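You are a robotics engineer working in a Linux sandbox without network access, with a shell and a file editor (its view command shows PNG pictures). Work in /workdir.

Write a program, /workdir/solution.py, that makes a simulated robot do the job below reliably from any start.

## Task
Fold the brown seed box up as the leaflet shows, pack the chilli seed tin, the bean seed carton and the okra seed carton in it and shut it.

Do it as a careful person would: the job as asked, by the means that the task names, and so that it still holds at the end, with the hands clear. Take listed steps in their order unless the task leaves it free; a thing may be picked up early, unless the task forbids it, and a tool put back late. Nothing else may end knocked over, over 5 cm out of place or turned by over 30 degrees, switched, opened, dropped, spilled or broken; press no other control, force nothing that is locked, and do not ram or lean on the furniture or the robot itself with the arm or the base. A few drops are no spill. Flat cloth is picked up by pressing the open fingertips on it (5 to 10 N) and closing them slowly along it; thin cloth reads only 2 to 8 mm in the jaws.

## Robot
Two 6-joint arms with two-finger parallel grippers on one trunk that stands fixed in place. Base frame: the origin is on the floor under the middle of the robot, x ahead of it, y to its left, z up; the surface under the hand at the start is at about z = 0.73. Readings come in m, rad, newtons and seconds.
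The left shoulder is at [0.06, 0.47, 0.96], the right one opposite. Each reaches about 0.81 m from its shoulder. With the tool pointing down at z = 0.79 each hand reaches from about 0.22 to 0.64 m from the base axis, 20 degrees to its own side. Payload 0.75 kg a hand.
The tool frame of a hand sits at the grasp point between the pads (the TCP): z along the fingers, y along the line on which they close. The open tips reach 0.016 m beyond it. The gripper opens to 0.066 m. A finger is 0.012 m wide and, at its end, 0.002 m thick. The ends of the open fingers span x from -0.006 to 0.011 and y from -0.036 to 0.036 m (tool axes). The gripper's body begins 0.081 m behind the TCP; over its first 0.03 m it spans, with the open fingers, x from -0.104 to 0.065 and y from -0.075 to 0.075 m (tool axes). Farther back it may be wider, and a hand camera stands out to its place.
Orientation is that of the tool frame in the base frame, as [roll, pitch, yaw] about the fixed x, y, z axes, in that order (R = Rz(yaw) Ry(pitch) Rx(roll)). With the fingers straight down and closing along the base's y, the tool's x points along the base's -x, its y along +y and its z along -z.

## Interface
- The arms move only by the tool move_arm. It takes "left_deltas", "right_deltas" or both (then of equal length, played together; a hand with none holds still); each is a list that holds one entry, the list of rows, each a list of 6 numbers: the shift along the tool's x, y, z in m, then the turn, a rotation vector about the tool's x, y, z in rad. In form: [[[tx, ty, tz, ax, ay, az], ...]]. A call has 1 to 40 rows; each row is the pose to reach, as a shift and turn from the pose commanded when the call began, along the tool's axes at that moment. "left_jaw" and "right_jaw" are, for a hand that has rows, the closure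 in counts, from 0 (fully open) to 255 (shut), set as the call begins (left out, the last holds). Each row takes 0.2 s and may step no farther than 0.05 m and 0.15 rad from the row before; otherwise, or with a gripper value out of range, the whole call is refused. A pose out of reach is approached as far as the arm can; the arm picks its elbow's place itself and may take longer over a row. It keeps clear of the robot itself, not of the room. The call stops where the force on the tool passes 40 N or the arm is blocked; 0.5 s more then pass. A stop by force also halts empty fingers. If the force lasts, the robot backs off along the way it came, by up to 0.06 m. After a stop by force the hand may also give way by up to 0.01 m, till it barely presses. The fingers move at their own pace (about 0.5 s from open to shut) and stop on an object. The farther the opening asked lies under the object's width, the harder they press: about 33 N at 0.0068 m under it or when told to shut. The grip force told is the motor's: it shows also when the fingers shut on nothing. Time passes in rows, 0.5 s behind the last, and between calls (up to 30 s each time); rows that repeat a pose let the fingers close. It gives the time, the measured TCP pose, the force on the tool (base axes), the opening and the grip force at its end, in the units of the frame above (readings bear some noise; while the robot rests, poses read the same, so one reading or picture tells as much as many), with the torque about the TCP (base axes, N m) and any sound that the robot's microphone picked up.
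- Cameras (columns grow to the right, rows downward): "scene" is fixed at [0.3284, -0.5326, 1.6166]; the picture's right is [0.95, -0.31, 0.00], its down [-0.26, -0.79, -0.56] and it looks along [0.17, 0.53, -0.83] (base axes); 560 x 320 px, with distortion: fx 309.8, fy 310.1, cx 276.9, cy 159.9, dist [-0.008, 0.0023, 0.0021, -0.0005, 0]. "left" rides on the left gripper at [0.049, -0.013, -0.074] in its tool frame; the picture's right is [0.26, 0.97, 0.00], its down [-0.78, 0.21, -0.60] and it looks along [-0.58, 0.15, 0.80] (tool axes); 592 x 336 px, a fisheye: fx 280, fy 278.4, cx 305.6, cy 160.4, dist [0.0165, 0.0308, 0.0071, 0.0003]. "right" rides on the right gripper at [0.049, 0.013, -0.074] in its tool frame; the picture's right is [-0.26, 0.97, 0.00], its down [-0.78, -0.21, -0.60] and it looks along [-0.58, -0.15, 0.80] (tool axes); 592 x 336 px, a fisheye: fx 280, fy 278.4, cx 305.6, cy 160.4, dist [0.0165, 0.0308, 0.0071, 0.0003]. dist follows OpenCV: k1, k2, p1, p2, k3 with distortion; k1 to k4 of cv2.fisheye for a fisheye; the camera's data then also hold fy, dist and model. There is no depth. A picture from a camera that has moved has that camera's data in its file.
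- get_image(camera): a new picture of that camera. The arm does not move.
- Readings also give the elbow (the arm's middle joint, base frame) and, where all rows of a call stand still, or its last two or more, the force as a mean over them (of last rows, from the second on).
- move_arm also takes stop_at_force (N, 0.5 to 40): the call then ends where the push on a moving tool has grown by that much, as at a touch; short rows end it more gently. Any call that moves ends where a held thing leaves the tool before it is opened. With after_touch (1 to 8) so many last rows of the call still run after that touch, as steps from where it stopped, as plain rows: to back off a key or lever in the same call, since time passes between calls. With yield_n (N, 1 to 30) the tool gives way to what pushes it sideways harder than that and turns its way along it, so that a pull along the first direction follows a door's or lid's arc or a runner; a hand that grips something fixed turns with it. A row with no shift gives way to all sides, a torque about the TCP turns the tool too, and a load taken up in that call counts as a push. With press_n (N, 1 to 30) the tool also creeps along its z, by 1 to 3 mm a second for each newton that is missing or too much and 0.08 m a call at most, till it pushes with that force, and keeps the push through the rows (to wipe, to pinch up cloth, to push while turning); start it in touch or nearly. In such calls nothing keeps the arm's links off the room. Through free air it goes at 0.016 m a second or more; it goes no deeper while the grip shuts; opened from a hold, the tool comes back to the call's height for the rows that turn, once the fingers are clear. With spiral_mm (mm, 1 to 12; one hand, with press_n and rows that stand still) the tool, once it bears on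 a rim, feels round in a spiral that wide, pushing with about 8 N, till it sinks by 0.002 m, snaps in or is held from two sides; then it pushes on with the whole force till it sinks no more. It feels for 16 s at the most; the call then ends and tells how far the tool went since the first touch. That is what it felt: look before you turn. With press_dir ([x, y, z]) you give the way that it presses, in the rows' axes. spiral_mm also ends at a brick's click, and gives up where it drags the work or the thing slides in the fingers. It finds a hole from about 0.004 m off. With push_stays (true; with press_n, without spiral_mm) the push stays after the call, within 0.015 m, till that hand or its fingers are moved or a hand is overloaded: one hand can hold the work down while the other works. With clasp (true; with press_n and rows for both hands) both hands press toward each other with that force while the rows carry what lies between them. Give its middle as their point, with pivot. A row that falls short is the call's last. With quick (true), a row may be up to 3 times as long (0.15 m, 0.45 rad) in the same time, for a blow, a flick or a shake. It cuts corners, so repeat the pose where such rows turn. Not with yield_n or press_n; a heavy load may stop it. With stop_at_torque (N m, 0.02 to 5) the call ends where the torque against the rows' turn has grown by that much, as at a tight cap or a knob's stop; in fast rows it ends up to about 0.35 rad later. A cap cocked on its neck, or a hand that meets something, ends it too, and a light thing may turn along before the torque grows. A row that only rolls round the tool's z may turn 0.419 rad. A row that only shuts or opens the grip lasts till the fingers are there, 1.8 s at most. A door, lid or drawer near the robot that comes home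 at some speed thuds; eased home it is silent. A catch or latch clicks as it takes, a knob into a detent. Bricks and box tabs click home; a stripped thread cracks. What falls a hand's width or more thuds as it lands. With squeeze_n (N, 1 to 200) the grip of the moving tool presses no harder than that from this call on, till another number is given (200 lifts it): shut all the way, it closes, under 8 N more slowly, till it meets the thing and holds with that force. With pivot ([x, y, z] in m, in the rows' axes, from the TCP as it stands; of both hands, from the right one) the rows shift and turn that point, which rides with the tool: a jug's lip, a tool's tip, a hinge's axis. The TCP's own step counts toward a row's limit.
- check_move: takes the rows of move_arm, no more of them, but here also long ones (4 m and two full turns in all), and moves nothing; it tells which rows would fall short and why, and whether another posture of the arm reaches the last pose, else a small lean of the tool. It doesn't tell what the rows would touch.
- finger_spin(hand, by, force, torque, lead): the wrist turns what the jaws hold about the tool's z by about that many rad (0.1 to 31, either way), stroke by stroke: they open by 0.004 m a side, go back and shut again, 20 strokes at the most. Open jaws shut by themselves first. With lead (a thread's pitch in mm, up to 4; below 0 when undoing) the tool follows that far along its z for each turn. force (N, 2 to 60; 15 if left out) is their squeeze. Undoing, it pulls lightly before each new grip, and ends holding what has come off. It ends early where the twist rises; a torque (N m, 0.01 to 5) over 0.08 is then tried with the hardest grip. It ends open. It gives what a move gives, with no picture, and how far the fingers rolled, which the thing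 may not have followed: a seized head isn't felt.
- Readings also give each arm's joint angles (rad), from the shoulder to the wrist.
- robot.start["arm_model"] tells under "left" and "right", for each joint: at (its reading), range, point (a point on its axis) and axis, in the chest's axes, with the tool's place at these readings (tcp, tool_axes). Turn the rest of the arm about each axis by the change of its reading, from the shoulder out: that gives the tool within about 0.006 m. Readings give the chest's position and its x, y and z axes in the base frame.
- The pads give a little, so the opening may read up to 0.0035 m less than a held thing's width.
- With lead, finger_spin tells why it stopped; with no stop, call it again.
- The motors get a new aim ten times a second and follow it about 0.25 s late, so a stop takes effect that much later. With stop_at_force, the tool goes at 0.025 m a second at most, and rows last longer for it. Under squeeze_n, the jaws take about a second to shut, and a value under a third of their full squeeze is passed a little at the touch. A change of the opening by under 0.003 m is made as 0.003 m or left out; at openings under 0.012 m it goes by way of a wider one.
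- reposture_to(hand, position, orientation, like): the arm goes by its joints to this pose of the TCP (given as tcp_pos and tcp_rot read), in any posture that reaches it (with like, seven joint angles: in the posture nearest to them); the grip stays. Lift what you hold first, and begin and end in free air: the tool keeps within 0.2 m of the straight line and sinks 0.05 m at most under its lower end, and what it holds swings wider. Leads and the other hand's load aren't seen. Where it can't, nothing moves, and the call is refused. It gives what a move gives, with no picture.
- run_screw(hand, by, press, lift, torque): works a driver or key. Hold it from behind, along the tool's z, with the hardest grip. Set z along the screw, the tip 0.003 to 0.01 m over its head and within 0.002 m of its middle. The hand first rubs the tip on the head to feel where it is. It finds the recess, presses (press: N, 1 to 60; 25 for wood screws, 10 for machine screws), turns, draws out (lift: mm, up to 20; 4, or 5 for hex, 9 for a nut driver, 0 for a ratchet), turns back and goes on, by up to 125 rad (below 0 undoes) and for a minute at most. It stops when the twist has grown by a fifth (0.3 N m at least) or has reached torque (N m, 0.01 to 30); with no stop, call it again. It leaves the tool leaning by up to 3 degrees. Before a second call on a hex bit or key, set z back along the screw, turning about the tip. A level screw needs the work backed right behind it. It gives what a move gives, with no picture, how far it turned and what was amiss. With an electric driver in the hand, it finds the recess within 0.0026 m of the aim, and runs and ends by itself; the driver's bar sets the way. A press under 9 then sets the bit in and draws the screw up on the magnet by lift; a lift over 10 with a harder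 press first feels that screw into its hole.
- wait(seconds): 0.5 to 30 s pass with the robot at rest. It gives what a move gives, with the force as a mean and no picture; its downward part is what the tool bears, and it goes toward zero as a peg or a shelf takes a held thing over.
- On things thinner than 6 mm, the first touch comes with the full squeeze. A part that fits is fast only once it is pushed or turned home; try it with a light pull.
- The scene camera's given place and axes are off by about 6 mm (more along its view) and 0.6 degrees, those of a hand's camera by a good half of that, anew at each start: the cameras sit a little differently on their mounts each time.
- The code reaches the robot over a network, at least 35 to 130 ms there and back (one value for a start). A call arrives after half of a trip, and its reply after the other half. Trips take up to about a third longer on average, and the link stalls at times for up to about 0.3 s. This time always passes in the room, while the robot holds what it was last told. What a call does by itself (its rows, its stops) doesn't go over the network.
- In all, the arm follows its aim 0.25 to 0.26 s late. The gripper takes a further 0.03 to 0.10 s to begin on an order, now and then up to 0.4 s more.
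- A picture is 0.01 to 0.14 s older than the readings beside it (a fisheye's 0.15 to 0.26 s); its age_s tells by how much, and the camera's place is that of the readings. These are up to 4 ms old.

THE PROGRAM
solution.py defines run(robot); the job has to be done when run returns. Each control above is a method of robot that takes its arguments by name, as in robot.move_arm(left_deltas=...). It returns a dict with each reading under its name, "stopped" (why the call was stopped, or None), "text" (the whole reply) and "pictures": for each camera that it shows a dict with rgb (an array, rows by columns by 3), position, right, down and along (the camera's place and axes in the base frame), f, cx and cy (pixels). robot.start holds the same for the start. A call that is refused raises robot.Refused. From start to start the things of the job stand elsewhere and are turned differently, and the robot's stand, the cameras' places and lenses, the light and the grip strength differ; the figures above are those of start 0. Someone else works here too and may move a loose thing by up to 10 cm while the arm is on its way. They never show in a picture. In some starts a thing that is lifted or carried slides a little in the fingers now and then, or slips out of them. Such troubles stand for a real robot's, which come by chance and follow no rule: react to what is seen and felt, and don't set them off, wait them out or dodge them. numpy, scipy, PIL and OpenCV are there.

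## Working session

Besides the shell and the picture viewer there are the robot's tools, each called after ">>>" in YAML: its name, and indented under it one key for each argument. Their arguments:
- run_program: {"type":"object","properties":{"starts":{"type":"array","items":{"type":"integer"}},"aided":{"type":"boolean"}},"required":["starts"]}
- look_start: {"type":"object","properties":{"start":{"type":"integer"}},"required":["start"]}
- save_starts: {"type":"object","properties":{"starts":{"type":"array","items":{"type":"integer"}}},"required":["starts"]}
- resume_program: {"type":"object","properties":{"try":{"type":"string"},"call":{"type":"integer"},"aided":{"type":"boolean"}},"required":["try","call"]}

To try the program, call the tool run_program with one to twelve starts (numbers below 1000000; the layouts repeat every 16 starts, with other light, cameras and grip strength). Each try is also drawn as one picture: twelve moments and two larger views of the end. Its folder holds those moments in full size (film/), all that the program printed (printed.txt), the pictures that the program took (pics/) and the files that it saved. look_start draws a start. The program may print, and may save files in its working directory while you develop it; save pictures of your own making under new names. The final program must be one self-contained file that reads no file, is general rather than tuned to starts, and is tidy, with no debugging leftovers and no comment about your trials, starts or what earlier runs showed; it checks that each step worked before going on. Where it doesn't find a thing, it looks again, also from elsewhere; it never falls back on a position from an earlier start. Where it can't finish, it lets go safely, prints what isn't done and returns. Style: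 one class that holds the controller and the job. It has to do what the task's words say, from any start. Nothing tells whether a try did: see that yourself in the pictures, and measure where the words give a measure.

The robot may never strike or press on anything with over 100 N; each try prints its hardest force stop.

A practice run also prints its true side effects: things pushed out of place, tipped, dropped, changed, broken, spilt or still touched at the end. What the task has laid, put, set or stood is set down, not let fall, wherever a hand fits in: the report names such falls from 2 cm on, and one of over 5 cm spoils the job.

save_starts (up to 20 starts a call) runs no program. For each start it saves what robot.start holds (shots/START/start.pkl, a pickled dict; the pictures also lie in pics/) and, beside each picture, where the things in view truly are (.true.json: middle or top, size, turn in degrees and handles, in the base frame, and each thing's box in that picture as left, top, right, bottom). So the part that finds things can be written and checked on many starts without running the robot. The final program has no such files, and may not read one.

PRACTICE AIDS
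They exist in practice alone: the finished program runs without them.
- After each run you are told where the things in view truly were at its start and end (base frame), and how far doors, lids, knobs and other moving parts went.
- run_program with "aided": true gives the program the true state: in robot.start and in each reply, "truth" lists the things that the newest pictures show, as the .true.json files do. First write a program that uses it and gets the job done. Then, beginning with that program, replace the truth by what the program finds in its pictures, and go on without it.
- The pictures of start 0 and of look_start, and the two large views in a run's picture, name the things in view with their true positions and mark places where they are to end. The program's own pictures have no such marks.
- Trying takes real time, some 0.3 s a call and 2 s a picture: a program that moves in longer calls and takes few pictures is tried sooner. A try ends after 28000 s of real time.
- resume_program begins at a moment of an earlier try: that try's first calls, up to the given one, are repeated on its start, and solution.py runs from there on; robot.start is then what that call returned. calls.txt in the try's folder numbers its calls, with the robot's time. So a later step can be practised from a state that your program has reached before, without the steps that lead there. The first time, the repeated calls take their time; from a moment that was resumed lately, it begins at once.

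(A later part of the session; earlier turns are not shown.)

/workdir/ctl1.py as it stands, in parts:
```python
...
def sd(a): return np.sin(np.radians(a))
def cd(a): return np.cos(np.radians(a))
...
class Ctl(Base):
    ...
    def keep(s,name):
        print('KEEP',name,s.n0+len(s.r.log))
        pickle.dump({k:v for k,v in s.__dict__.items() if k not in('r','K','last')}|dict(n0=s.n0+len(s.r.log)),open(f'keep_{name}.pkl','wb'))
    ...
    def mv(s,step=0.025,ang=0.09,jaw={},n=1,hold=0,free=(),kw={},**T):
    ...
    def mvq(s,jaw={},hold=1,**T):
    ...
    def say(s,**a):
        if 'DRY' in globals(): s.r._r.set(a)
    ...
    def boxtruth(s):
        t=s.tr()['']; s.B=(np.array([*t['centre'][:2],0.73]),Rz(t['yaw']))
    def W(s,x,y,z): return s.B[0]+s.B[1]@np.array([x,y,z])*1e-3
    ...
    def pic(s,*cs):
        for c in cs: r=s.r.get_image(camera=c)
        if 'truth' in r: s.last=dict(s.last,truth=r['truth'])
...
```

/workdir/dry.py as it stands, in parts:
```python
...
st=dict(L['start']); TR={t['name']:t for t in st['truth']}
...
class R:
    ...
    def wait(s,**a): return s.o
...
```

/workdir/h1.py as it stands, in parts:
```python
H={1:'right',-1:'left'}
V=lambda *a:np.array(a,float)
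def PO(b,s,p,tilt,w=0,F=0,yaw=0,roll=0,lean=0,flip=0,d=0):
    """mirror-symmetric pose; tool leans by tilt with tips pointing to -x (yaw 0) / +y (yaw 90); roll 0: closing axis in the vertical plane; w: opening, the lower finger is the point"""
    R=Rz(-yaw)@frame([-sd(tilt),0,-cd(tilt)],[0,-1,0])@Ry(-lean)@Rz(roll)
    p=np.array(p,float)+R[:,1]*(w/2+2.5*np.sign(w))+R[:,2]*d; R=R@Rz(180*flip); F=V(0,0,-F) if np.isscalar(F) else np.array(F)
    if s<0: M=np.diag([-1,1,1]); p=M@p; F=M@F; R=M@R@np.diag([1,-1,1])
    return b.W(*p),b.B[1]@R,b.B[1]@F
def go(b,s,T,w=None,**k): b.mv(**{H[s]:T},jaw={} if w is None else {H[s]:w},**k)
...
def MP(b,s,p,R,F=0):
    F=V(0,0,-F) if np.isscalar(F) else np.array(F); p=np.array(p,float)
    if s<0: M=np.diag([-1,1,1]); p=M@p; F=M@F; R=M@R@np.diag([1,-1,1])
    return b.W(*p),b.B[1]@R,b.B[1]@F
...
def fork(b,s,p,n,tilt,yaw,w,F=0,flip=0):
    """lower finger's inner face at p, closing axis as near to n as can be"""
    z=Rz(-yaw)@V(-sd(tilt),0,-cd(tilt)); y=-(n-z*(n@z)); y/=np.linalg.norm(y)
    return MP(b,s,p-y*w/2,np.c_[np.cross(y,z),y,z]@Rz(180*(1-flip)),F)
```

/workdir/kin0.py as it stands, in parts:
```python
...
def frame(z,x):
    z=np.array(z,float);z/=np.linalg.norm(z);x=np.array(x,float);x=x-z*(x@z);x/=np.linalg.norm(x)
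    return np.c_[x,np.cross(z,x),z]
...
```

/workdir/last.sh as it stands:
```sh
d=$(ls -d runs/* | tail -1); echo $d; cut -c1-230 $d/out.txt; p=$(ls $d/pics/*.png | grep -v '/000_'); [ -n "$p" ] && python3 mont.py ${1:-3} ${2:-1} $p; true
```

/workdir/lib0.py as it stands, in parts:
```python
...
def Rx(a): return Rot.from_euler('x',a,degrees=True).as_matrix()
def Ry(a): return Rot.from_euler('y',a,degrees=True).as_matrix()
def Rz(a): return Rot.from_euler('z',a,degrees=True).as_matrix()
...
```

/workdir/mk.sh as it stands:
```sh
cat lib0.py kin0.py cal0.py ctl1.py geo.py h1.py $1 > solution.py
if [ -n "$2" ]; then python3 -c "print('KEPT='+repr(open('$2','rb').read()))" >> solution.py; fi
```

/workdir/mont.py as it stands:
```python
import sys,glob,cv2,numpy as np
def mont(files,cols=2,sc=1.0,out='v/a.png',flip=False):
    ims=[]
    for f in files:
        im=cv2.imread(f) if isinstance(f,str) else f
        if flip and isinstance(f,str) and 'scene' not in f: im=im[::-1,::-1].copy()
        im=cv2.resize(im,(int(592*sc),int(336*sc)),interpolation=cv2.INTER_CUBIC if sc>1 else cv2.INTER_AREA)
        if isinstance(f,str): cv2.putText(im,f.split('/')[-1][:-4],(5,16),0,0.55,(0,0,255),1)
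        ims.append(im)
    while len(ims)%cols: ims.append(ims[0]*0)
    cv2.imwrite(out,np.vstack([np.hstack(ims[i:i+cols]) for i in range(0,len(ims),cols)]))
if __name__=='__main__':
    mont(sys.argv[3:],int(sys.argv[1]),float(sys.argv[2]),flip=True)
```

```bash
cd /workdir && sh last.sh 3 0.9
```

```text
runs/025_start14
slid #71 | l -47.8,-1.0,2.7 e -6,-8,-0 F 16,5,8 w0.0 | r 51.6,168.7,2.6 e -2,-5,-0 F 11,-4,18 w0.0 | box 0,0,1 y-92 t0 lbe=86 lfe=86 ls=81 rbe=86 rfe=87 rlw=4 rs=81
slid #72 | l -55.8,2.0,2.8 e -5,-10,-0 F 15,4,8 w0.0 | r 51.6,169.3,2.5 e -1,-5,-1 F 9,-2,19 w0.0 | box 0,0,1 y-94 t0 lbe=86 lfe=86 ls=81 rbe=86 rfe=87 rlw=4 rs=81
slid #73 | l -61.0,3.6,2.6 e -2,-12,-0 F 13,2,9 w0.0 | r 50.3,169.3,2.3 e 1,-5,-1 F -8,16,12 w0.0 | box 0,0,1 y-97 t0 lbe=86 lfe=86 ls=75 rbe=86 rfe=87 rlw=4 rs=81
slid #74 | l -65.2,6.3,2.7 e -2,-11,-0 F 10,1,12 w0.0 | r 52.7,166.3,2.8 e 3,-7,-0 F -12,18,5 w0.0 | box 0,0,1 y-100 t0 lbe=86 lfe=86 ls=70 rbe=86 rfe=87 rlw=4 rs=81
slide #75 | box 23,-7,2 y-100 t0 lbe=86 lfe=86 ls=69 rbe=86 rfe=87 rlw=4 rs=81
KEEP a 75
lifted #79 | r 95.1,8.1,44.0 e -1,-2,-1 F -2,-1,-8 w1.9 | box -1,-2,10 y-100 t4 lbe=86 lfe=86 ls=69 rbe=86 rfe=87 rlw=4 rs=78
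under #81 | l -74.0,-144.2,11.6 e -6,2,-2 F -10,-3,6 w30.2 | box 0,-1,10 y-100 t4 lbe=86 lfe=86 ls=69 rbe=86 rfe=86 rlw=4 rs=77
let #83 | l -73.0,-143.7,11.8 e -4,3,-1 F -6,-1,6 w30.0 | box 1,-1,2 y-100 t0 lbe=86 lfe=86 ls=69 rbe=86 rfe=86 rlw=4 rs=82
hold #85 | l -72.5,-143.6,11.7 e -4,3,-1 F -6,-0,5 w30.0 | r 11.2,-16.9,2.6 e 1,-2,-0 F -10,3,19 w0.0 | box 1,-1,1 y-99 t0 lbe=86 lfe=86 ls=69 rbe=86 rfe=86 rlw=4 rs=82
50 #86 | l -74.7,-105.1,62.7 e -2,5,2 F 1,-1,-10 w30.0 | box 1,-2,1 y-99 t0 lbe=86 lfe=86 ls=69 rbe=86 rfe=86 rlw=4 rs=82
100 #87 | l -85.8,-39.7,74.8 e -7,8,-0 F -3,-10,3 w30.0 | box 1,-2,1 y-99 t0 lbe=86 lfe=86 ls=69 rbe=86 rfe=86 rlw=4 rs=82
w #88 | l -85.2,-38.7,75.0 e -6,9,0 F -3,-6,2 w30.0 | box 1,-2,1 y-99 t0 lbe=86 lfe=86 ls=69 rbe=86 rfe=86 rlw=4 rs=82
rest #89 | l -117.2,-120.1,106.1 e -1,1,-1 F 6,8,-8 w30.0 | r 11.4,-17.0,2.6 e 1,-2,-0 F -7,2,21 w0.0 | box 1,-2,1 y-99 t0 lbe=86 lfe=86 ls=69 rbe=86 rfe=86 rlw=4 rs=82
KEEP b 91
```

```bash
cd /workdir && cat > e9.py <<'E'
def exp(b):
    b.boxtruth()
    b.mvq(**{H[s]:PO(b,s,(130,0,110),25)[:2] for s in H})
    s=-1;h=H[s];o=H[-s]
    G=lambda z,up=0,t=9:PO(b,-s,V(91.5,20,1.5+up)+Ry(t)@V(0,0,z),t)
    nn=lambda a:V(0,sd(a),cd(a))
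    A=lambda a,x,dz=0,F=0,r=75:fork(b,s,V(x,-71.5-r*cd(a),1.5+r*sd(a))+nn(a)*dz,nn(a),40,0,30,nn(a)*F)
    b.mv(**{o:G(85),h:A(0,165,85)},jaw={o:25,h:30})
    b.mv(**{o:G(28)},free=True,hold=1)
    go(b,-s,G(28),0,n=4); go(b,-s,G(28,14,3),n=4); b.st('lifted',o)
    b.B=(V(.37,.05,.73),Rz(-108))
    b.mv(**{o:G(28,14,3),h:A(0,110,85)},step=.01); b.pic(h); b.st('carried',o)
    if 'DRY' not in globals(): b.boxtruth()
    go(b,s,A(0,105,10),free=(h,),hold=1)
    go(b,s,[A(0,100,2),A(0,80,2)],n=3); b.st('under',h); print(b.TR['inner wall'])
    p,R,_=b.aim[o]; go(b,-s,(p-V(0,0,.012),R),n=3); go(b,-s,[(p-V(0,0,.012),R),G(45),G(85)],20,n=3); b.st('let',h)
    Q=lambda z,F=0:PO(b,-s,(10,-15,z),20,0,F)
    go(b,-s,[Q(85),Q(15)],0,free=(o,),hold=1); go(b,-s,[Q(3),Q(3,18)],n=2); b.st('hold',h,o)
    b.keep('a')
    go(b,s,[A(a,78,-5,4*(a/90)**.6) for a in range(10,51,5)]); b.st('50',h)
    go(b,s,[A(a,76,-4,3*(a/90)**.6) for a in range(55,96,5)]); b.st('95',h); wait(b,4); b.st('w',h)
    go(b,s,[A(a,78,-4) for a in range(90,49,-5)]+[A(50,110,-4),A(60,120,-4,r=120)]); b.st('rest',h,o); b.pic(h,'scene')
    b.keep('b')
E
sh mk.sh e9.py runs/023_start14/keep_a.pkl && python3 dry.py runs/023_start14 32 | tr '\n' ' '
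```

```text
     r[f+:rs f-:rs]      r[f+:rs f-:rs] -- lifted      r[f+:rs f-:rs] -- carried      l[f+:iw] -- under {'name': 'brown seed box inner wall', 'centre': [0.209, -0.024, 0.732], 'handles': [[0.193, -0.024, 0.732]], 'moves': 'turns', 'axis': [-0.02, 1.0, 0.0], 'pivot': [0.232, -0.023, 0.732], 'now': -0.0, 'shut_open': [90.0, 0.0]}      r[f-:rs] -- let      r[f+:b f-:b] -- hold KEEP a 79      l[f+:iw] -- 50 -- 95 -- w -- rest KEEP b 85  
```

>>> resume_program:
  try: "runs/023_start14"
  call: 109
  aided: true

```text
start 14: the program ran to its end; ended at 441 s after 19 calls; force stops 0; side effects: seed box is still touched; picture: runs/026_start14/film.png
truly, at the start (base frame, m): brown seed box middle [0.358, -0.017, 0.731], turned -88.0 degrees; chilli seed tin middle [0.395, 0.308, 0.74], turned -80.0 degrees; brown seed box inside top [0.359, -0.017, 0.733], turned -88.0 degrees; bean seed carton middle [0.352, -0.334, 0.74], turned -68.0 degrees; okra seed carton middle [0.45, -0.311, 0.74], turned -93.0 degrees; brown seed box left front ear middle [0.257, 0.096, 0.731], turned to -0.0 degrees (shut 90.0, open 0.0); brown seed box front wall middle [0.262, -0.02, 0.731], turned to -0.0 degrees (shut 90.0, open 0.0); brown seed box left side middle [0.354, 0.099, 0.731], turned to 0.0 degrees (shut 90.0, open 0.0); brown seed box wall top middle [0.234, -0.021, 0.731], turned to -0.0 degrees (shut 90.0, open 0.0); brown seed box inner wall middle [0.208, -0.021, 0.731], turned to -0.0 degrees (shut 90.0, open 0.0); brown seed box left back ear middle [0.449, 0.101, 0.731], turned to 0.0 degrees (shut 90.0, open 0.0); brown seed box right side middle [0.361, -0.133, 0.731], turned to 0.0 degrees (shut 90.0, open 0.0); brown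 seed box back wall middle [0.453, -0.014, 0.731], turned to -0.0 degrees (shut 90.0, open 0.0); brown seed box right front ear middle [0.264, -0.135, 0.731], turned to -0.0 degrees (shut 90.0, open 0.0); brown seed box right back ear middle [0.456, -0.13, 0.731], turned to 0.0 degrees (shut 90.0, open 0.0); brown seed box left lid wing middle [0.544, 0.093, 0.731], turned to 0.0 degrees (shut 90.0, open 0.0)
truly, at the end (base frame, m): brown seed box middle [0.37, 0.047, 0.731], turned -106.0 degrees; chilli seed tin middle [0.395, 0.308, 0.74], turned -80.0 degrees; brown seed box inside top [0.371, 0.046, 0.733], turned -106.0 degrees; bean seed carton middle [0.352, -0.334, 0.74], turned -68.0 degrees; okra seed carton middle [0.45, -0.311, 0.74], turned -93.0 degrees; brown seed box right front ear middle [0.284, 0.003, 0.759], turned to 86.6 degrees (shut 90.0, open 0.0); brown seed box right side middle [0.343, -0.044, 0.755], turned to 82.5 degrees (shut 90.0, open 0.0); brown seed box front wall middle [0.278, 0.073, 0.732], turned to 0.6 degrees (shut 90.0, open 0.0); brown seed box left front ear middle [0.321, 0.13, 0.76], turned to 86.5 degrees (shut 90.0, open 0.0); brown seed box right back ear middle [0.418, -0.038, 0.759], turned to 86.4 degrees (shut 90.0, open 0.0); brown seed box wall top middle [0.252, 0.081, 0.732], turned to 0.3 degrees (shut 90.0, open 0.0); brown seed box left side middle [0.397, 0.138, 0.755], turned to 80.6 degrees (shut 90.0, open 0.0); brown seed box back wall middle [0.462, 0.02, 0.731], turned to 0.0 degrees (shut 90.0, open 0.0); brown seed box left back ear middle [0.456, 0.093, 0.76], turned to 86.2 degrees (shut 90.0, open 0.0); brown seed box inner wall middle [0.226, 0.089, 0.733], turned to -0.0 degrees (shut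 90.0, open 0.0); brown seed box lid middle [0.549, -0.006, 0.731], turned to -0.0 degrees (shut 90.0, open 0.0)
truly, parts that move: brown seed box left front ear turns from 90 (shut) to 0 (open) degrees: -0 at the start, -0 to 86.6 on the way, 86.5 at the end; brown seed box front wall turns from 90 (shut) to 0 (open) degrees: -0 at the start, -0 to 0.9 on the way, 0.6 at the end; brown seed box left side turns from 90 (shut) to 0 (open) degrees: 0 at the start, 0 to 80.7 on the way, 80.6 at the end; brown seed box wall top turns from 90 (shut) to 0 (open) degrees: -0 at the start, -0 to 0.3 on the way, 0.3 at the end; brown seed box inner wall turns from 90 (shut) to 0 (open) degrees: -0 at the start, -0 to -0 on the way, -0 at the end; brown seed box left back ear turns from 90 (shut) to 0 (open) degrees: 0 at the start, 0 to 86.2 on the way, 86.2 at the end; brown seed box right side turns from 90 (shut) to 0 (open) degrees: 0 at the start, 0 to 87.7 on the way, 82.5 at the end; brown seed box back wall turns from 90 (shut) to 0 (open) degrees: -0 at the start, -0.7 to 0.2 on the way, 0 at the end
```

```bash
cd /workdir && sh last.sh 3 0.9
```

```text
runs/026_start14
lifted #71 | r 92.5,20.6,42.7 e -0,1,-1 F 11,-9,3 w1.9 | box -1,1,9 y-89 t4 lbe=86 lfe=87 ls=81 rbe=86 rfe=87 rlw=4 rs=83
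carried #73 | r 93.6,19.9,43.5 e 1,-0,0 F 17,-4,2 w1.9 | box 1,1,10 y-108 t4 lbe=86 lfe=87 ls=81 rbe=86 rfe=87 rlw=4 rs=84
under #75 | l -71.4,-148.9,11.2 e -3,-2,-2 F -6,-8,7 w30.2 | box 1,-1,9 y-107 t4 lbe=86 lfe=87 ls=81 rbe=86 rfe=87 rlw=4 rs=84
{'name': 'brown seed box inner wall', 'centre': [0.227, 0.092, 0.739], 'handles': [[0.212, 0.097, 0.739]], 'moves': 'turns', 'axis': [0.3, 0.95, -0.07], 'pivot': [0.249, 0.085, 0.739], 'now': -0.0, 'shut_open': [90.0, 0.0]}
let #77 | l -69.7,-146.5,11.8 e -1,-0,-1 F -3,-5,5 w29.8 | box 2,-0,2 y-107 t0 fw=1 lbe=86 lfe=86 ls=81 rbe=86 rfe=87 rlw=4 rs=83
hold #79 | l -69.3,-145.9,11.8 e -1,1,-1 F -1,-3,4 w29.8 | r 11.3,-15.6,2.5 e 1,-1,-0 F -18,4,19 w0.0 | box 2,-0,1 y-106 t0 lbe=86 lfe=86 ls=81 rbe=86 rfe=87 rlw=4 rs=82
KEEP a 79
50 #80 | l -73.7,-105.6,63.5 e -1,5,3 F 1,-1,-10 w29.8 | box 2,-0,1 y-106 t0 lbe=86 lfe=86 ls=81 rbe=86 rfe=87 rlw=4 rs=82
95 #81 | l -78.3,-48.8,76.9 e -2,5,1 F -2,-10,4 w29.8 | box 2,-0,1 y-106 t0 lbe=86 lfe=86 ls=81 rbe=86 rfe=87 rlw=4 rs=82
w #82 | l -78.3,-48.2,76.8 e -2,6,1 F -1,-7,3 w29.8 | box 2,-0,1 y-106 t0 lbe=86 lfe=86 ls=81 rbe=86 rfe=87 rlw=4 rs=82
rest #83 | l -117.9,-119.4,107.9 e -2,1,1 F 2,9,-7 w29.8 | r 11.9,-15.8,2.6 e 2,-1,-0 F -3,2,19 w0.0 | box 2,-0,1 y-106 t0 lbe=86 lfe=86 ls=81 rbe=86 rfe=87 rlw=4 rs=82
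KEEP b 85
```

```bash
cd /workdir && cat > e9.py <<'E'
def exp(b):
    b.boxtruth()
    s=-1;h=H[s];o=H[-s]
    G=lambda z,up=0,a=87:PO(b,-s,V(91.5,-68,1.5+up)+Ry(9)@V(-42*sd(a),-42*cd(a),z),9,roll=a)
    nn=lambda a:V(0,sd(a),cd(a))
    A=lambda a,x,dz=0,F=0,r=75:fork(b,s,V(x,-71.5-r*cd(a),1.5+r*sd(a))+nn(a)*dz,nn(a),40,0,30,nn(a)*F)
    Q=lambda z,F=0:PO(b,-s,(10,-15,z),20,0,F)
    b.mv(**{o:[Q(3),Q(85),G(85)],h:A(0,110,60)},jaw={o:25,h:30})
    b.mv(**{o:G(26),h:A(0,105,10)},free=True,hold=1)
    go(b,-s,G(26),0,n=4); go(b,-s,G(26,25),n=4); b.st('lifted',o); print(b.TR['inner wall'])
    go(b,s,[A(0,100,1),A(0,80,1)],n=3); b.st('under',h)
    go(b,-s,G(26,2),n=3); go(b,-s,[G(26,2),G(45),G(85)],20,n=3); b.st('let',h)
    go(b,-s,[Q(85),Q(15)],0,free=(o,),hold=1); go(b,-s,[Q(3),Q(3,18)],n=2); b.st('hold',h,o)
    b.keep('a')
    go(b,s,[A(a,78,-5,4*(a/90)**.6) for a in range(10,51,5)]); b.st('50',h)
    go(b,s,[A(a,76,-4,3*(a/90)**.6) for a in range(55,96,5)]); b.st('95',h); wait(b,4); b.st('w',h)
    go(b,s,[A(a,78,-4) for a in range(90,49,-5)]+[A(50,110,-4),A(60,120,-4,r=120)]); b.st('rest',h,o); b.pic(h,'scene')
    b.keep('b')
E
sh mk.sh e9.py runs/026_start14/keep_b.pkl && python3 dry.py runs/026_start14 | tr '\n' ' '; tail -2 runs/026_start14/calls.txt | cut -c1-100
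```

```text
     r[f-:b]      r[f+:rfe f-:rfe]      r[f+:rfe f-:rfe] -- lifted {'name': 'brown seed box inner wall', 'centre': [0.226, 0.089, 0.733], 'handles': [[0.211, 0.093, 0.733]], 'moves': 'turns', 'axis': [0.28, 0.96, 0.0], 'pivot': [0.249, 0.082, 0.732], 'now': -0.0, 'shut_open': [90.0, 0.0]}      l[f+:iw] -- under      r[f+:rfe f-:rfe] -- let      r[f+:b f-:b] -- hold KEEP a 94      l[f+:iw] -- 50 -- 95 -- w -- rest KEEP b 100  127 440.6 s get_image
128 440.7 s get_image
```

>>> resume_program:
  try: "runs/026_start14"
  call: 128
  aided: true

```text
start 14: the program ran to its end; ended at 479 s after 15 calls; force stops 0; side effects: seed box is still touched; picture: runs/027_start14/film.png
truly, at the start (base frame, m): brown seed box middle [0.358, -0.017, 0.731], turned -88.0 degrees; chilli seed tin middle [0.395, 0.308, 0.74], turned -80.0 degrees; brown seed box inside top [0.359, -0.017, 0.733], turned -88.0 degrees; bean seed carton middle [0.352, -0.334, 0.74], turned -68.0 degrees; okra seed carton middle [0.45, -0.311, 0.74], turned -93.0 degrees; brown seed box left front ear middle [0.257, 0.096, 0.731], turned to -0.0 degrees (shut 90.0, open 0.0); brown seed box front wall middle [0.262, -0.02, 0.731], turned to -0.0 degrees (shut 90.0, open 0.0); brown seed box left side middle [0.354, 0.099, 0.731], turned to 0.0 degrees (shut 90.0, open 0.0); brown seed box wall top middle [0.234, -0.021, 0.731], turned to -0.0 degrees (shut 90.0, open 0.0); brown seed box inner wall middle [0.208, -0.021, 0.731], turned to -0.0 degrees (shut 90.0, open 0.0); brown seed box left back ear middle [0.449, 0.101, 0.731], turned to 0.0 degrees (shut 90.0, open 0.0); brown seed box right side middle [0.361, -0.133, 0.731], turned to 0.0 degrees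 (shut 90.0, open 0.0); brown seed box back wall middle [0.453, -0.014, 0.731], turned to -0.0 degrees (shut 90.0, open 0.0); brown seed box right front ear middle [0.264, -0.135, 0.731], turned to -0.0 degrees (shut 90.0, open 0.0); brown seed box right back ear middle [0.456, -0.13, 0.731], turned to 0.0 degrees (shut 90.0, open 0.0); brown seed box left lid wing middle [0.544, 0.093, 0.731], turned to 0.0 degrees (shut 90.0, open 0.0)
truly, at the end (base frame, m): brown seed box middle [0.364, 0.035, 0.731], turned -106.0 degrees; chilli seed tin middle [0.395, 0.308, 0.74], turned -80.0 degrees; brown seed box inside top [0.365, 0.035, 0.733], turned -106.0 degrees; bean seed carton middle [0.352, -0.334, 0.74], turned -68.0 degrees; okra seed carton middle [0.45, -0.311, 0.74], turned -93.0 degrees; brown seed box right front ear middle [0.279, -0.009, 0.759], turned to 86.7 degrees (shut 90.0, open 0.0); brown seed box front wall middle [0.272, 0.061, 0.732], turned to 0.4 degrees (shut 90.0, open 0.0); brown seed box right side middle [0.338, -0.056, 0.755], turned to 82.6 degrees (shut 90.0, open 0.0); brown seed box left front ear middle [0.315, 0.118, 0.76], turned to 86.4 degrees (shut 90.0, open 0.0); brown seed box left side middle [0.39, 0.127, 0.755], turned to 80.6 degrees (shut 90.0, open 0.0); brown seed box right back ear middle [0.412, -0.049, 0.759], turned to 86.4 degrees (shut 90.0, open 0.0); brown seed box back wall middle [0.456, 0.009, 0.731], turned to 0.0 degrees (shut 90.0, open 0.0); brown seed box left back ear middle [0.45, 0.082, 0.76], turned to 86.1 degrees (shut 90.0, open 0.0); brown seed box wall top middle [0.245, 0.069, 0.732], turned to 0.3 degrees (shut 90.0, open 0.0); brown seed box inner wall middle [0.22, 0.076, 0.732],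 turned to -0.0 degrees (shut 90.0, open 0.0); brown seed box lid middle [0.543, -0.016, 0.732], turned to -0.0 degrees (shut 90.0, open 0.0)
truly, parts that move: brown seed box left front ear turns from 90 (shut) to 0 (open) degrees: -0 at the start, -0 to 86.6 on the way, 86.4 at the end; brown seed box front wall turns from 90 (shut) to 0 (open) degrees: -0 at the start, -0 to 0.9 on the way, 0.4 at the end; brown seed box left side turns from 90 (shut) to 0 (open) degrees: 0 at the start, 0 to 80.7 on the way, 80.6 at the end; brown seed box wall top turns from 90 (shut) to 0 (open) degrees: -0 at the start, -0 to 0.3 on the way, 0.3 at the end; brown seed box inner wall turns from 90 (shut) to 0 (open) degrees: -0 at the start, -0 to -0 on the way, -0 at the end; brown seed box left back ear turns from 90 (shut) to 0 (open) degrees: 0 at the start, 0 to 86.2 on the way, 86.1 at the end; brown seed box right side turns from 90 (shut) to 0 (open) degrees: 0 at the start, 0 to 87.7 on the way, 82.6 at the end; brown seed box back wall turns from 90 (shut) to 0 (open) degrees: -0 at the start, -0.7 to 0.2 on the way, 0 at the end
```

```bash
cd /workdir && sh last.sh 3 0.9
```

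```text
runs/027_start14
lifted #89 | r 53.2,-70.8,57.7 e -1,-1,-1 F -5,1,-7 w1.9 | box 11,-2,15 y-106 t6 lbe=86 lfe=86 ls=81 rbe=86 rfe=87 rlw=4 rs=76
{'name': 'brown seed box inner wall', 'centre': [0.22, 0.078, 0.745], 'handles': [[0.205, 0.082, 0.746]], 'moves': 'turns', 'axis': [0.27, 0.96, -0.11], 'pivot': [0.243, 0.071, 0.745], 'now': -0.0, 'shut_open': [90.0, 0.0]}
under #90 | l -68.1,-146.7,12.0 e 0,-0,-0 F -4,-7,7 w29.8 | box 11,-2,15 y-106 t6 lbe=86 lfe=86 ls=81 rbe=86 rfe=87 rlw=4 rs=76
let #92 | l -67.2,-145.8,11.7 e 1,1,-0 F -4,-5,7 w29.8 | box 12,-3,2 y-106 t0 lbe=86 lfe=86 ls=81 rbe=86 rfe=87 rlw=4 rs=83
hold #94 | l -66.7,-145.1,11.6 e 2,1,-1 F -3,-3,4 w29.8 | r 11.8,-15.0,2.7 e 2,0,-0 F -6,1,18 w0.0 | box 13,-2,1 y-106 t0 lbe=86 lfe=86 ls=81 rbe=86 rfe=87 rlw=4 rs=83
KEEP a 94
50 #95 | l -72.4,-105.3,64.1 e 0,5,4 F 1,-1,-9 w29.8 | box 13,-2,1 y-106 t0 lbe=86 lfe=86 ls=81 rbe=86 rfe=87 rlw=4 rs=83
95 #96 | l -79.2,-48.7,77.6 e -3,5,2 F -2,-9,3 w29.8 | box 13,-2,1 y-106 t0 lbe=86 lfe=86 ls=81 rbe=86 rfe=87 rlw=4 rs=83
w #97 | l -79.3,-48.0,77.8 e -3,6,2 F -2,-5,3 w29.8 | box 13,-2,1 y-106 t0 lbe=86 lfe=86 ls=81 rbe=86 rfe=87 rlw=4 rs=83
rest #98 | l -114.3,-120.7,107.5 e 2,0,1 F 3,10,-6 w29.8 | r 12.1,-15.0,2.7 e 2,-0,-0 F -4,1,20 w0.0 | box 13,-2,1 y-106 t0 lbe=86 lfe=86 ls=81 rbe=86 rfe=87 rlw=4 rs=83
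KEEP b 100
```

```bash
cd /workdir && python3 - <<'E'
s=open('e9.py').read()
s=s.replace("G=lambda z,up=0,a=87:PO(b,-s,V(91.5,-68,1.5+up)+Ry(9)@V(-42*sd(a),-42*cd(a),z),9,roll=a)","G=lambda z,up=0:PO(b,-s,V(-55,-70,7+z+up),18,roll=93)")
s=s.replace("b.mv(**{o:[Q(3),Q(85),G(85)],h:A(0,110,60)},jaw={o:25,h:30})","go(b,-s,[Q(3),Q(8)],n=2); b.mv(**{o:[Q(85),G(85)],h:[A(0,130,80),A(0,110,40)]},jaw={o:25,h:30})")
s=s.replace("G(26,25)","G(26,15)").replace("; print(b.TR['inner wall'])","")
open('e9.py','w').write(s)
E
sh mk.sh e9.py runs/026_start14/keep_b.pkl && python3 dry.py runs/026_start14 | tr '\n' ' '
```

```text
     r[f+:b f-:b]      r[f+:lfe f-:lfe]      r[f+:lfe f-:lfe] -- lifted      l[f+:iw] GAP 27 -- under      r[f+:lfe f-:lfe] GAP 27       GAP 26 -- let      r[f+:b f-:b] -- hold KEEP a 95      l[f+:iw] -- 50 -- 95 -- w -- rest KEEP b 101  
```

>>> resume_program:
  try: "runs/026_start14"
  call: 128
  aided: true

```text
start 14: the program ran to its end; ended at 480 s after 16 calls; force stops 0; side effects: seed box is still touched; picture: runs/028_start14/film.png
truly, at the start (base frame, m): brown seed box middle [0.358, -0.017, 0.731], turned -88.0 degrees; chilli seed tin middle [0.395, 0.308, 0.74], turned -80.0 degrees; brown seed box inside top [0.359, -0.017, 0.733], turned -88.0 degrees; bean seed carton middle [0.352, -0.334, 0.74], turned -68.0 degrees; okra seed carton middle [0.45, -0.311, 0.74], turned -93.0 degrees; brown seed box left front ear middle [0.257, 0.096, 0.731], turned to -0.0 degrees (shut 90.0, open 0.0); brown seed box front wall middle [0.262, -0.02, 0.731], turned to -0.0 degrees (shut 90.0, open 0.0); brown seed box left side middle [0.354, 0.099, 0.731], turned to 0.0 degrees (shut 90.0, open 0.0); brown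 seed box wall top middle [0.234, -0.021, 0.731], turned to -0.0 degrees (shut 90.0, open 0.0); brown seed box inner wall middle [0.208, -0.021, 0.731], turned to -0.0 degrees (shut 90.0, open 0.0); brown seed box left back ear middle [0.449, 0.101, 0.731], turned to 0.0 degrees (shut 90.0, open 0.0); brown seed box right side middle [0.361, -0.133, 0.731], turned to 0.0 degrees (shut 90.0, open 0.0); brown seed box back wall middle [0.453, -0.014, 0.731], turned to -0.0 degrees (shut 90.0, open 0.0); brown seed box right front ear middle [0.264, -0.135, 0.731], turned to -0.0 degrees (shut 90.0, open 0.0); brown seed box right back ear middle [0.456, -0.13, 0.731], turned to 0.0 degrees (shut 90.0, open 0.0); brown seed box left lid wing middle [0.544, 0.093, 0.731], turned to 0.0 degrees (shut 90.0, open 0.0)
truly, at the end (base frame, m): brown seed box middle [0.37, 0.041, 0.731], turned -108.0 degrees; chilli seed tin middle [0.395, 0.308, 0.74], turned -80.0 degrees; brown seed box inside top [0.371, 0.041, 0.733], turned -108.0 degrees; bean seed carton middle [0.352, -0.334, 0.74], turned -68.0 degrees; okra seed carton middle [0.45, -0.311, 0.74], turned -93.0 degrees; brown seed box front wall middle [0.286, 0.068, 0.75], turned to 48.3 degrees (shut 90.0, open 0.0); brown seed box right front ear middle [0.283, 0.0, 0.759], turned to 86.7 degrees (shut 90.0, open 0.0); brown seed box right side middle [0.341, -0.049, 0.755], turned to 82.3 degrees (shut 90.0, open 0.0); brown seed box wall top middle [0.269, 0.073, 0.77], turned to 1.4 degrees (shut 90.0, open 0.0); brown seed box left front ear middle [0.323, 0.126, 0.76], turned to 86.6 degrees (shut 90.0, open 0.0); brown seed box right back ear middle [0.416, -0.045, 0.759], turned to 86.4 degrees (shut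 90.0, open 0.0); brown seed box left side middle [0.399, 0.132, 0.755], turned to 81.0 degrees (shut 90.0, open 0.0); brown seed box back wall middle [0.461, 0.012, 0.732], turned to 0.0 degrees (shut 90.0, open 0.0); brown seed box left back ear middle [0.457, 0.085, 0.759], turned to 86.1 degrees (shut 90.0, open 0.0); brown seed box inner wall middle [0.253, 0.078, 0.791], turned to 1.2 degrees (shut 90.0, open 0.0); brown seed box lid middle [0.547, -0.016, 0.732], turned to -0.0 degrees (shut 90.0, open 0.0)
truly, parts that move: brown seed box left front ear turns from 90 (shut) to 0 (open) degrees: -0 at the start, -0 to 89.3 on the way, 86.6 at the end; brown seed box front wall turns from 90 (shut) to 0 (open) degrees: -0 at the start, -0 to 88.5 on the way, 48.3 at the end; brown seed box left side turns from 90 (shut) to 0 (open) degrees: 0 at the start, 0 to 81.1 on the way, 81 at the end; brown seed box wall top turns from 90 (shut) to 0 (open) degrees: -0 at the start, -0 to 5.6 on the way, 1.4 at the end; brown seed box inner wall turns from 90 (shut) to 0 (open) degrees: -0 at the start, -1.6 to 4.1 on the way, 1.2 at the end; brown seed box left back ear turns from 90 (shut) to 0 (open) degrees: 0 at the start, 0 to 86.2 on the way, 86.1 at the end; brown seed box right side turns from 90 (shut) to 0 (open) degrees: 0 at the start, 0 to 82.5 on the way, 82.3 at the end; brown seed box back wall turns from 90 (shut) to 0 (open) degrees: -0 at the start, -0 to 1 on the way, 0 at the end
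```

```bash
cd /workdir && sh last.sh 3 0.9
```

```text
runs/028_start14
lifted #90 | r -55.4,-70.5,47.5 e -0,-1,-0 F -17,1,-6 w1.9 | box 1,-2,8 y-106 t3 lbe=86 lfe=86 ls=77 rbe=86 rfe=87 rlw=4 rs=82
under #91 | l -69.6,-147.3,11.2 e -1,-1,-1 F -4,-7,6 w29.8 | box 1,-2,9 y-106 t4 lbe=86 lfe=86 ls=77 rbe=86 rfe=87 rlw=4 rs=82
let #93 | l -68.4,-146.5,11.1 e 0,-0,-1 F -3,-6,6 w29.8 | box 1,-2,3 y-105 t1 bw=1 fw=2 lbe=86 lfe=86 ls=81 rbe=86 rfe=87 rlw=4 rs=82
hold #95 | l -68.0,-145.8,10.8 e 0,1,-1 F -2,-3,5 w29.8 | r 9.8,-14.8,2.6 e -0,0,-0 F -10,3,17 w0.0 | box 2,-3,1 y-105 t0 fw=4 lbe=86 lfe=86 ls=81 rbe=86 rfe=87 rlw=4 rs=82
KEEP a 95
50 #96 | l -75.1,-107.1,60.0 e -3,3,-0 F -2,-3,-11 w30.4 | box 3,-2,1 y-105 t0 fw=50 iw=4 lbe=86 lfe=86 ls=81 rbe=86 rfe=87 rlw=4 rs=82 wt=6
95 #97 | l -77.6,-56.8,73.8 e -1,-3,-2 F -6,-22,6 w31.5 | box 5,0,1 y-107 t0 fw=88 iw=-2 lbe=86 lfe=89 ls=81 rbe=86 rfe=89 rlw=4 rs=82
w #98 | l -77.6,-55.4,73.6 e -1,-1,-2 F -3,-15,6 w31.1 | box 6,2,1 y-108 t0 fw=88 iw=-2 lbe=86 lfe=89 ls=81 rbe=86 rfe=89 rlw=4 rs=82
rest #99 | l -113.5,-119.7,107.6 e 2,1,1 F 3,9,-7 w29.8 | r 13.0,-11.5,2.6 e 3,4,-0 F -6,4,21 w0.0 | box 6,2,1 y-108 t0 fw=48 iw=1 lbe=86 lfe=87 ls=81 rbe=86 rfe=87 rlw=4 rs=82 wt=1
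KEEP b 101
```

```bash
cd /workdir && cat > e10.py <<'E'
def exp(b):
    b.boxtruth()
    s=-1;h=H[s];o=H[-s]; X=30
    Q=lambda z,F=0:PO(b,-s,(55,15,z),20,0,F)
    p,R,_=b.aim[o]; go(b,-s,[(p,R),(p+V(0,0,.006),R)],n=2); go(b,-s,Q(20),free=(o,),hold=1); go(b,-s,[Q(3),Q(3,20)],n=2); b.boxtruth()
    def T(y,z,a,lean,N,Ft=0):
        n=V(0,-sd(a),-cd(a)); t=V(0,-cd(a),sd(a))
        return PO(b,s,V(X,y,z)+n*(1.5+4.9*abs(sd(a+lean))),15,0,-n*N+t*Ft,lean=lean)
    A=lambda a,N=0:T(-71.5-85*cd(a),1.5+85*sd(a),a,20,N)
    def S(be,r=30): return T(-71.5+7*sd(be)+r*sd(2*be),49.5+7*cd(be)+r*cd(2*be),90+2*be,20-40*min(be,90)/90,4+5*be/90,3*sd(2*min(be,90)))
    go(b,s,PO(b,s,(X,-160,100),15,lean=20),0); go(b,s,PO(b,s,(X,-160,62),15,lean=20),free=(h,),hold=1)
    go(b,s,[A(a,4*(a-45)/45) for a in range(45,86,5)]); b.st('up',h)
    b.keep('a')
    for b0,b1 in ((0,20),(20,40),(40,55),(55,65),(65,75),(75,85),(85,95)):
        go(b,s,[S(x) for x in np.linspace(b0,b1,6)]); b.st(f'b{b1}',h)
    b.pic(h,o)
    b.keep('b')
    go(b,s,[S(80),PO(b,s,(X,-30,30),15,lean=-20),PO(b,s,(X,-15,80),15,lean=-20)],n=4); b.st('off',h); b.pic(h)
    b.keep('c')
E
sh mk.sh e10.py runs/028_start14/keep_b.pkl && python3 dry.py runs/028_start14 | tr '\n' ' '
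```

```text
     r[f+:b f-:b]      r[f+:b f-:b f-:rs]      l[f+:iw f-:iw] -- up KEEP a 107 -- b20 -- b40 -- b55 -- b65       GAP 26 -- b75       GAP 22 -- b85       GAP 21 -- b95 KEEP b 116       GAP 22 -- off KEEP c 118  
```

>>> resume_program:
  try: "runs/028_start14"
  call: 144
  aided: true

```text
start 14: the program ran to its end; ended at 498 s after 12 calls; force stops 1, the hardest at 40 N; side effects: seed box is still touched; seed box inner is still touched; picture: runs/029_start14/film.png
truly, at the start (base frame, m): brown seed box middle [0.358, -0.017, 0.731], turned -88.0 degrees; chilli seed tin middle [0.395, 0.308, 0.74], turned -80.0 degrees; brown seed box inside top [0.359, -0.017, 0.733], turned -88.0 degrees; bean seed carton middle [0.352, -0.334, 0.74], turned -68.0 degrees; okra seed carton middle [0.45, -0.311, 0.74], turned -93.0 degrees; brown seed box left front ear middle [0.257, 0.096, 0.731], turned to -0.0 degrees (shut 90.0, open 0.0); brown seed box front wall middle [0.262, -0.02, 0.731], turned to -0.0 degrees (shut 90.0, open 0.0); brown seed box left side middle [0.354, 0.099, 0.731], turned to 0.0 degrees (shut 90.0, open 0.0); brown seed box wall top middle [0.234, -0.021, 0.731], turned to -0.0 degrees (shut 90.0, open 0.0); brown seed box inner wall middle [0.208, -0.021, 0.731], turned to -0.0 degrees (shut 90.0, open 0.0); brown seed box left back ear middle [0.449, 0.101, 0.731], turned to 0.0 degrees (shut 90.0, open 0.0); brown seed box right side middle [0.361, -0.133, 0.731], turned to 0.0 degrees (shut 90.0, open 0.0); brown seed box back wall middle [0.453, -0.014, 0.731], turned to -0.0 degrees (shut 90.0, open 0.0); brown seed box right front ear middle [0.264, -0.135, 0.731], turned to -0.0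 degrees (shut 90.0, open 0.0); brown seed box right back ear middle [0.456, -0.13, 0.731], turned to 0.0 degrees (shut 90.0, open 0.0); brown seed box left lid wing middle [0.544, 0.093, 0.731], turned to 0.0 degrees (shut 90.0, open 0.0)
truly, at the end (base frame, m): brown seed box middle [0.397, 0.028, 0.732], turned -119.0 degrees; chilli seed tin middle [0.395, 0.308, 0.74], turned -80.0 degrees; brown seed box inside top [0.399, 0.028, 0.733], turned -119.0 degrees; bean seed carton middle [0.352, -0.334, 0.74], turned -68.0 degrees; okra seed carton middle [0.45, -0.311, 0.74], turned -93.0 degrees; brown seed box wall top middle [0.341, 0.06, 0.783], turned to 6.3 degrees (shut 90.0, open 0.0); brown seed box inner wall middle [0.348, 0.056, 0.808], turned to 4.7 degrees (shut 90.0, open 0.0); brown seed box right side middle [0.348, -0.06, 0.754], turned to 65.7 degrees (shut 90.0, open 0.0); brown seed box front wall middle [0.338, 0.062, 0.756], turned to 97.1 degrees (shut 90.0, open 0.0); brown seed box right front ear middle [0.309, -0.009, 0.765], turned to 108.8 degrees (shut 90.0, open 0.0); brown seed box left front ear middle [0.383, 0.124, 0.765], turned to 108.5 degrees (shut 90.0, open 0.0); brown seed box back wall middle [0.481, -0.018, 0.732], turned to 0.0 degrees (shut 90.0, open 0.0); brown seed box left side middle [0.447, 0.117, 0.753], turned to 65.5 degrees (shut 90.0, open 0.0); brown seed box left back ear middle [0.496, 0.061, 0.764], turned to 85.9 degrees (shut 90.0, open 0.0); brown seed box right lid wing middle [0.511, -0.156, 0.733], turned to 3.7 degrees (shut 90.0, open 0.0); brown seed box lid middle [0.56, -0.063, 0.731], turned to -0.0 degrees (shut 90.0, open 0.0)
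truly, parts that move: brown seed box left front ear turns from 90 (shut) to 0 (open) degrees: -0 at the start, -0 to 147.6 on the way, 108.5 at the end; brown seed box front wall turns from 90 (shut) to 0 (open) degrees: -0 at the start, -0 to 106 on the way, 97.1 at the end; brown seed box left side turns from 90 (shut) to 0 (open) degrees: 0 at the start, 0 to 81.1 on the way, 65.5 at the end; brown seed box wall top turns from 90 (shut) to 0 (open) degrees: -0 at the start, -0 to 14.3 on the way, 6.3 at the end; brown seed box inner wall turns from 90 (shut) to 0 (open) degrees: -0 at the start, -1.6 to 11.6 on the way, 4.7 at the end; brown seed box left back ear turns from 90 (shut) to 0 (open) degrees: 0 at the start, 0 to 86.2 on the way, 85.9 at the end; brown seed box right side turns from 90 (shut) to 0 (open) degrees: 0 at the start, 0 to 82.5 on the way, 65.7 at the end; brown seed box back wall turns from 90 (shut) to 0 (open) degrees: -0 at the start, -0 to 1 on the way, 0 at the end
```

```bash
cd /workdir && sh last.sh 3 0.9
```

```text
runs/029_start14
up #107 | l -29.0,-82.4,88.8 e 1,3,3 F -7,-9,2 w0.0 | box 0,0,1 y-108 t0 fw=84 iw=3 lbe=86 lfe=88 ls=81 rbe=86 rfe=88 rlw=4 rs=78 wt=3
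KEEP a 107
b20 #108 | l -23.8,-53.2,86.3 e 6,0,4 F -5,-20,7 w0.0 | box 0,0,1 y-108 t0 fw=94 iw=12 lbe=86 lfe=115 ls=80 rbe=86 rfe=107 rlw=4 rs=77 wt=14
b40 #109 | l -25.2,-46.5,58.2 e 5,-9,-4 F -7,-24,8 w0.0 | box 1,12,1 y-114 t0 fw=104 iw=1 lbe=86 lfe=148 ls=70 rbe=86 rfe=151 rlw=4 rs=71 wt=10
b55 #110 | l -25.5,-43.4,53.7 e 4,-7,8 F -11,-27,22 w0.0 | box 3,15,1 y-115 t0 fw=106 iw=1 lbe=86 lfe=147 ls=67 rbe=86 rfe=147 rlw=4 rs=67 wt=6
NOTE ['stopped in row 6 (left hand): the force on the tool passed its limit at 40 N (the readings are from after the stop); the commanded pose is now the measured one']
abort #111 | l -23.1,-45.0,53.8 e 7,-8,8 F 3,7,0 w0.0 | r 62.7,24.9,2.9 e 8,10,-0 F 1,0,-0 w0.0 | box 2,22,2 y-118 t0 fw=101 iw=5 lbe=86 lfe=123 ls=65 rbe=86 rfe=124 rlw=4 rs=66 wt=7
Traceback (most recent call last):
  File "solution.py", line 190, in run
    try: exp(b)
         ~~~^^^
  File "solution.py", line 311, in exp
    go(b,s,[S(x) for x in np.linspace(b0,b1,6)]); b.st(f'b{b1}',h)
    ~~^^^^^^^^^^^^^^^^^^^^^^^^^^^^^^^^^^^^^^^^^^
  File "solution.py", line 242, in go
    def go(b,s,T,w=None,**k): b.mv(**{H[s]:T},jaw={} if w is None else {H[s]:w},**k)
                              ~~~~^^^^^^^^^^^^^^^^^^^^^^^^^^^^^^^^^^^^^^^^^^^^^^^^^^
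  File "solution.py", line 151, in mv
    s.play({h:v+v[-1:]*hold for h,v in P.items()},jaw,free,**kw)
    ~~~~~~^^^^^^^^^^^^^^^^^^^^^^^^^^^^^^^^^^^^^^^^^^^^^^^^^^^^^^
SystemError
```

```bash
cd /workdir && cat > e10.py <<'E'
def exp(b):
    b.boxtruth()
    s=-1;h=H[s];o=H[-s]; X=10
    Q=lambda z,F=0:PO(b,-s,(70,112,z),28,0,F,20)
    p,R,_=b.aim[o]; go(b,-s,[(p,R),(p+V(0,0,.006),R),(p+V(0,0,.075),R),Q(80)],n=2); go(b,-s,Q(20),free=(o,),hold=1); go(b,-s,[Q(3),Q(3,20)],n=2); b.boxtruth()
    nn=lambda a:V(0,sd(a),cd(a)); uu=lambda a:V(0,-cd(a),sd(a))
    def K(th,ga,r=22,w=0,F=0,dn=0):
        p=V(X,-71.5,1.5)+48*uu(th)+7*uu(th+ga/2)+r*uu(th+ga)+dn*nn(th+ga)
        return MP(b,s,p,Rx(90-th-ga-LEAD*min(ga/20,1))@frame([-sd(15),0,-cd(15)],[-1,0,0]),F)
    LEAD=6
    R0=K(80,0)[1]
    go(b,s,(b.W(-X,-135,110),R0),40); go(b,s,(b.W(-X,-135,64),R0),free=(h,),hold=1)
    go(b,s,K(80,0,dn=17),step=.01); b.st('up',h); b.say(fw=80)
    go(b,s,K(80,0),0,n=3,hold=3); b.st('pinch',h)
    for t0,t1 in((0,.3),(.3,.6),(.6,1)):
        go(b,s,[K(80-38*min(1,t*1.6),110*t,F=-6*min(1,4*t)*nn(80-38*min(1,t*1.6))) for t in np.linspace(t0,t1,8)]); b.say(fw=80-38*min(1,t1*1.6),wt=55*t1,iw=55*t1); b.st('c',h)
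    wait(b,5); b.st('w',h)
    go(b,s,[K(42+6*t,110-50*t) for t in np.linspace(0,1,8)]); b.st('back',h); b.say(fw=48,wt=30,iw=30)
    go(b,s,[K(48,60),K(48,60,65)],25,n=4); b.st('rest',h); b.pic(h)
    b.keep('a')
E
sh mk.sh e10.py runs/028_start14/keep_b.pkl && python3 dry.py runs/028_start14 | tr '\n' ' '
```

```text
     r[f+:b f-:b]      r[f+:bw f-:bw]      l[f+:iw] -- up      l[f+:iw f-:iw] -- pinch      l[f+:iw f-:iw] -- c      l[f+:iw f-:iw] -- c Traceback (most recent call last):   File "<string>", line 190, in run   File "<string>", line 312, in exp   File "<string>", line 242, in go   File "<string>", line 151, in mv RuntimeError: reach left [0.2897 0.0776 0.7819] [0.7333 1.2233 0.7559 0.8001 2.006  2.1922]  
```

```bash
cd /workdir && sed -i 's/frame(\[-sd(15),0,-cd(15)\],\[-1,0,0\])/frame([-sd(27),0,-cd(27)],[-1,0,0])/; s/X=10/X=15/; s/110\*t/104*t/; s/110-50\*t/104-44*t/' e10.py && sh mk.sh e10.py runs/028_start14/keep_b.pkl && python3 dry.py runs/028_start14 | tr '\n' ' '
```

```text
     r[f+:b f-:b]      r[f+:bw f-:bw]      l[f+:iw] -- up      l[f+:iw f-:iw] -- pinch      l[f+:iw f-:iw] -- c      l[f+:iw f-:iw] -- c      l[f+:iw f-:iw rail:ls] -- c -- w      l[f-:iw rail:ls] -- back -- rest KEEP a 115  
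```

```bash
cd /workdir && sed -i 's/X=15/X=-2/' e10.py && sh mk.sh e10.py runs/028_start14/keep_b.pkl && python3 dry.py runs/028_start14 | tr '\n' ' '
```

```text
     r[f+:b f-:b]      r[f+:bw f-:bw]      l[f+:iw] -- up      l[f+:iw f-:iw] -- pinch      l[f+:iw f-:iw] -- c      l[f+:iw f-:iw] -- c      l[f+:iw f-:iw] -- c -- w      l[f-:iw] -- back -- rest KEEP a 115  
```

>>> resume_program:
  try: "runs/028_start14"
  call: 144
  aided: true

```text
start 14: the program ran to its end; ended at 512 s after 14 calls; force stops 0; side effects: seed box back is still touched; picture: runs/030_start14/film.png
truly, at the start (base frame, m): brown seed box middle [0.358, -0.017, 0.731], turned -88.0 degrees; chilli seed tin middle [0.395, 0.308, 0.74], turned -80.0 degrees; brown seed box inside top [0.359, -0.017, 0.733], turned -88.0 degrees; bean seed carton middle [0.352, -0.334, 0.74], turned -68.0 degrees; okra seed carton middle [0.45, -0.311, 0.74], turned -93.0 degrees; brown seed box left front ear middle [0.257, 0.096, 0.731], turned to -0.0 degrees (shut 90.0, open 0.0); brown seed box front wall middle [0.262, -0.02, 0.731], turned to -0.0 degrees (shut 90.0, open 0.0); brown seed box left side middle [0.354, 0.099, 0.731], turned to 0.0 degrees (shut 90.0, open 0.0); brown seed box wall top middle [0.234, -0.021, 0.731], turned to -0.0 degrees (shut 90.0, open 0.0); brown seed box inner wall middle [0.208, -0.021, 0.731], turned to -0.0 degrees (shut 90.0, open 0.0); brown seed box left back ear middle [0.449, 0.101, 0.731], turned to 0.0 degrees (shut 90.0, open 0.0); brown seed box right side middle [0.361, -0.133, 0.731], turned to 0.0 degrees (shut 90.0, open 0.0); brown seed box back wall middle [0.453, -0.014, 0.731], turned to -0.0 degrees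 (shut 90.0, open 0.0); brown seed box right front ear middle [0.264, -0.135, 0.731], turned to -0.0 degrees (shut 90.0, open 0.0); brown seed box right back ear middle [0.456, -0.13, 0.731], turned to 0.0 degrees (shut 90.0, open 0.0); brown seed box left lid wing middle [0.544, 0.093, 0.731], turned to 0.0 degrees (shut 90.0, open 0.0)
truly, at the end (base frame, m): brown seed box middle [0.369, 0.041, 0.732], turned -108.0 degrees; chilli seed tin middle [0.395, 0.308, 0.74], turned -80.0 degrees; brown seed box inside top [0.371, 0.04, 0.733], turned -108.0 degrees; bean seed carton middle [0.352, -0.334, 0.74], turned -68.0 degrees; okra seed carton middle [0.45, -0.311, 0.74], turned -93.0 degrees; brown seed box right back ear middle [0.415, -0.045, 0.759], turned to 86.4 degrees (shut 90.0, open 0.0); brown seed box inner wall middle [0.273, 0.072, 0.795], turned to 57.2 degrees (shut 90.0, open 0.0); brown seed box right lid wing middle [0.517, -0.117, 0.733], turned to 3.7 degrees (shut 90.0, open 0.0); brown seed box wall top middle [0.268, 0.073, 0.77], turned to 1.4 degrees (shut 90.0, open 0.0); brown seed box back wall middle [0.46, 0.012, 0.731], turned to -0.0 degrees (shut 90.0, open 0.0); brown seed box front wall middle [0.286, 0.068, 0.75], turned to 48.5 degrees (shut 90.0, open 0.0); brown seed box right side middle [0.34, -0.049, 0.755], turned to 81.9 degrees (shut 90.0, open 0.0); brown seed box lid middle [0.546, -0.016, 0.732], turned to 0.1 degrees (shut 90.0, open 0.0); brown seed box right front ear middle [0.282, -0.001, 0.759], turned to 86.7 degrees (shut 90.0, open 0.0); brown seed box left side middle [0.398, 0.132, 0.755], turned to 80.6 degrees (shut 90.0, open 0.0); brown seed box left back ear middle [0.457, 0.085, 0.76], turned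 to 86.1 degrees (shut 90.0, open 0.0)
truly, parts that move: brown seed box left front ear turns from 90 (shut) to 0 (open) degrees: -0 at the start, -0 to 87.2 on the way, 86.6 at the end; brown seed box front wall turns from 90 (shut) to 0 (open) degrees: -0 at the start, -0 to 79 on the way, 48.5 at the end; brown seed box left side turns from 90 (shut) to 0 (open) degrees: 0 at the start, 0 to 81 on the way, 80.6 at the end; brown seed box wall top turns from 90 (shut) to 0 (open) degrees: -0 at the start, -0 to 13.5 on the way, 1.4 at the end; brown seed box inner wall turns from 90 (shut) to 0 (open) degrees: -0 at the start, -0 to 100 on the way, 57.2 at the end; brown seed box left back ear turns from 90 (shut) to 0 (open) degrees: 0 at the start, 0 to 86.1 on the way, 86.1 at the end; brown seed box right side turns from 90 (shut) to 0 (open) degrees: 0 at the start, 0 to 82.3 on the way, 81.9 at the end; brown seed box back wall turns from 90 (shut) to 0 (open) degrees: -0 at the start, -0.1 to 1.8 on the way, -0 at the end
```

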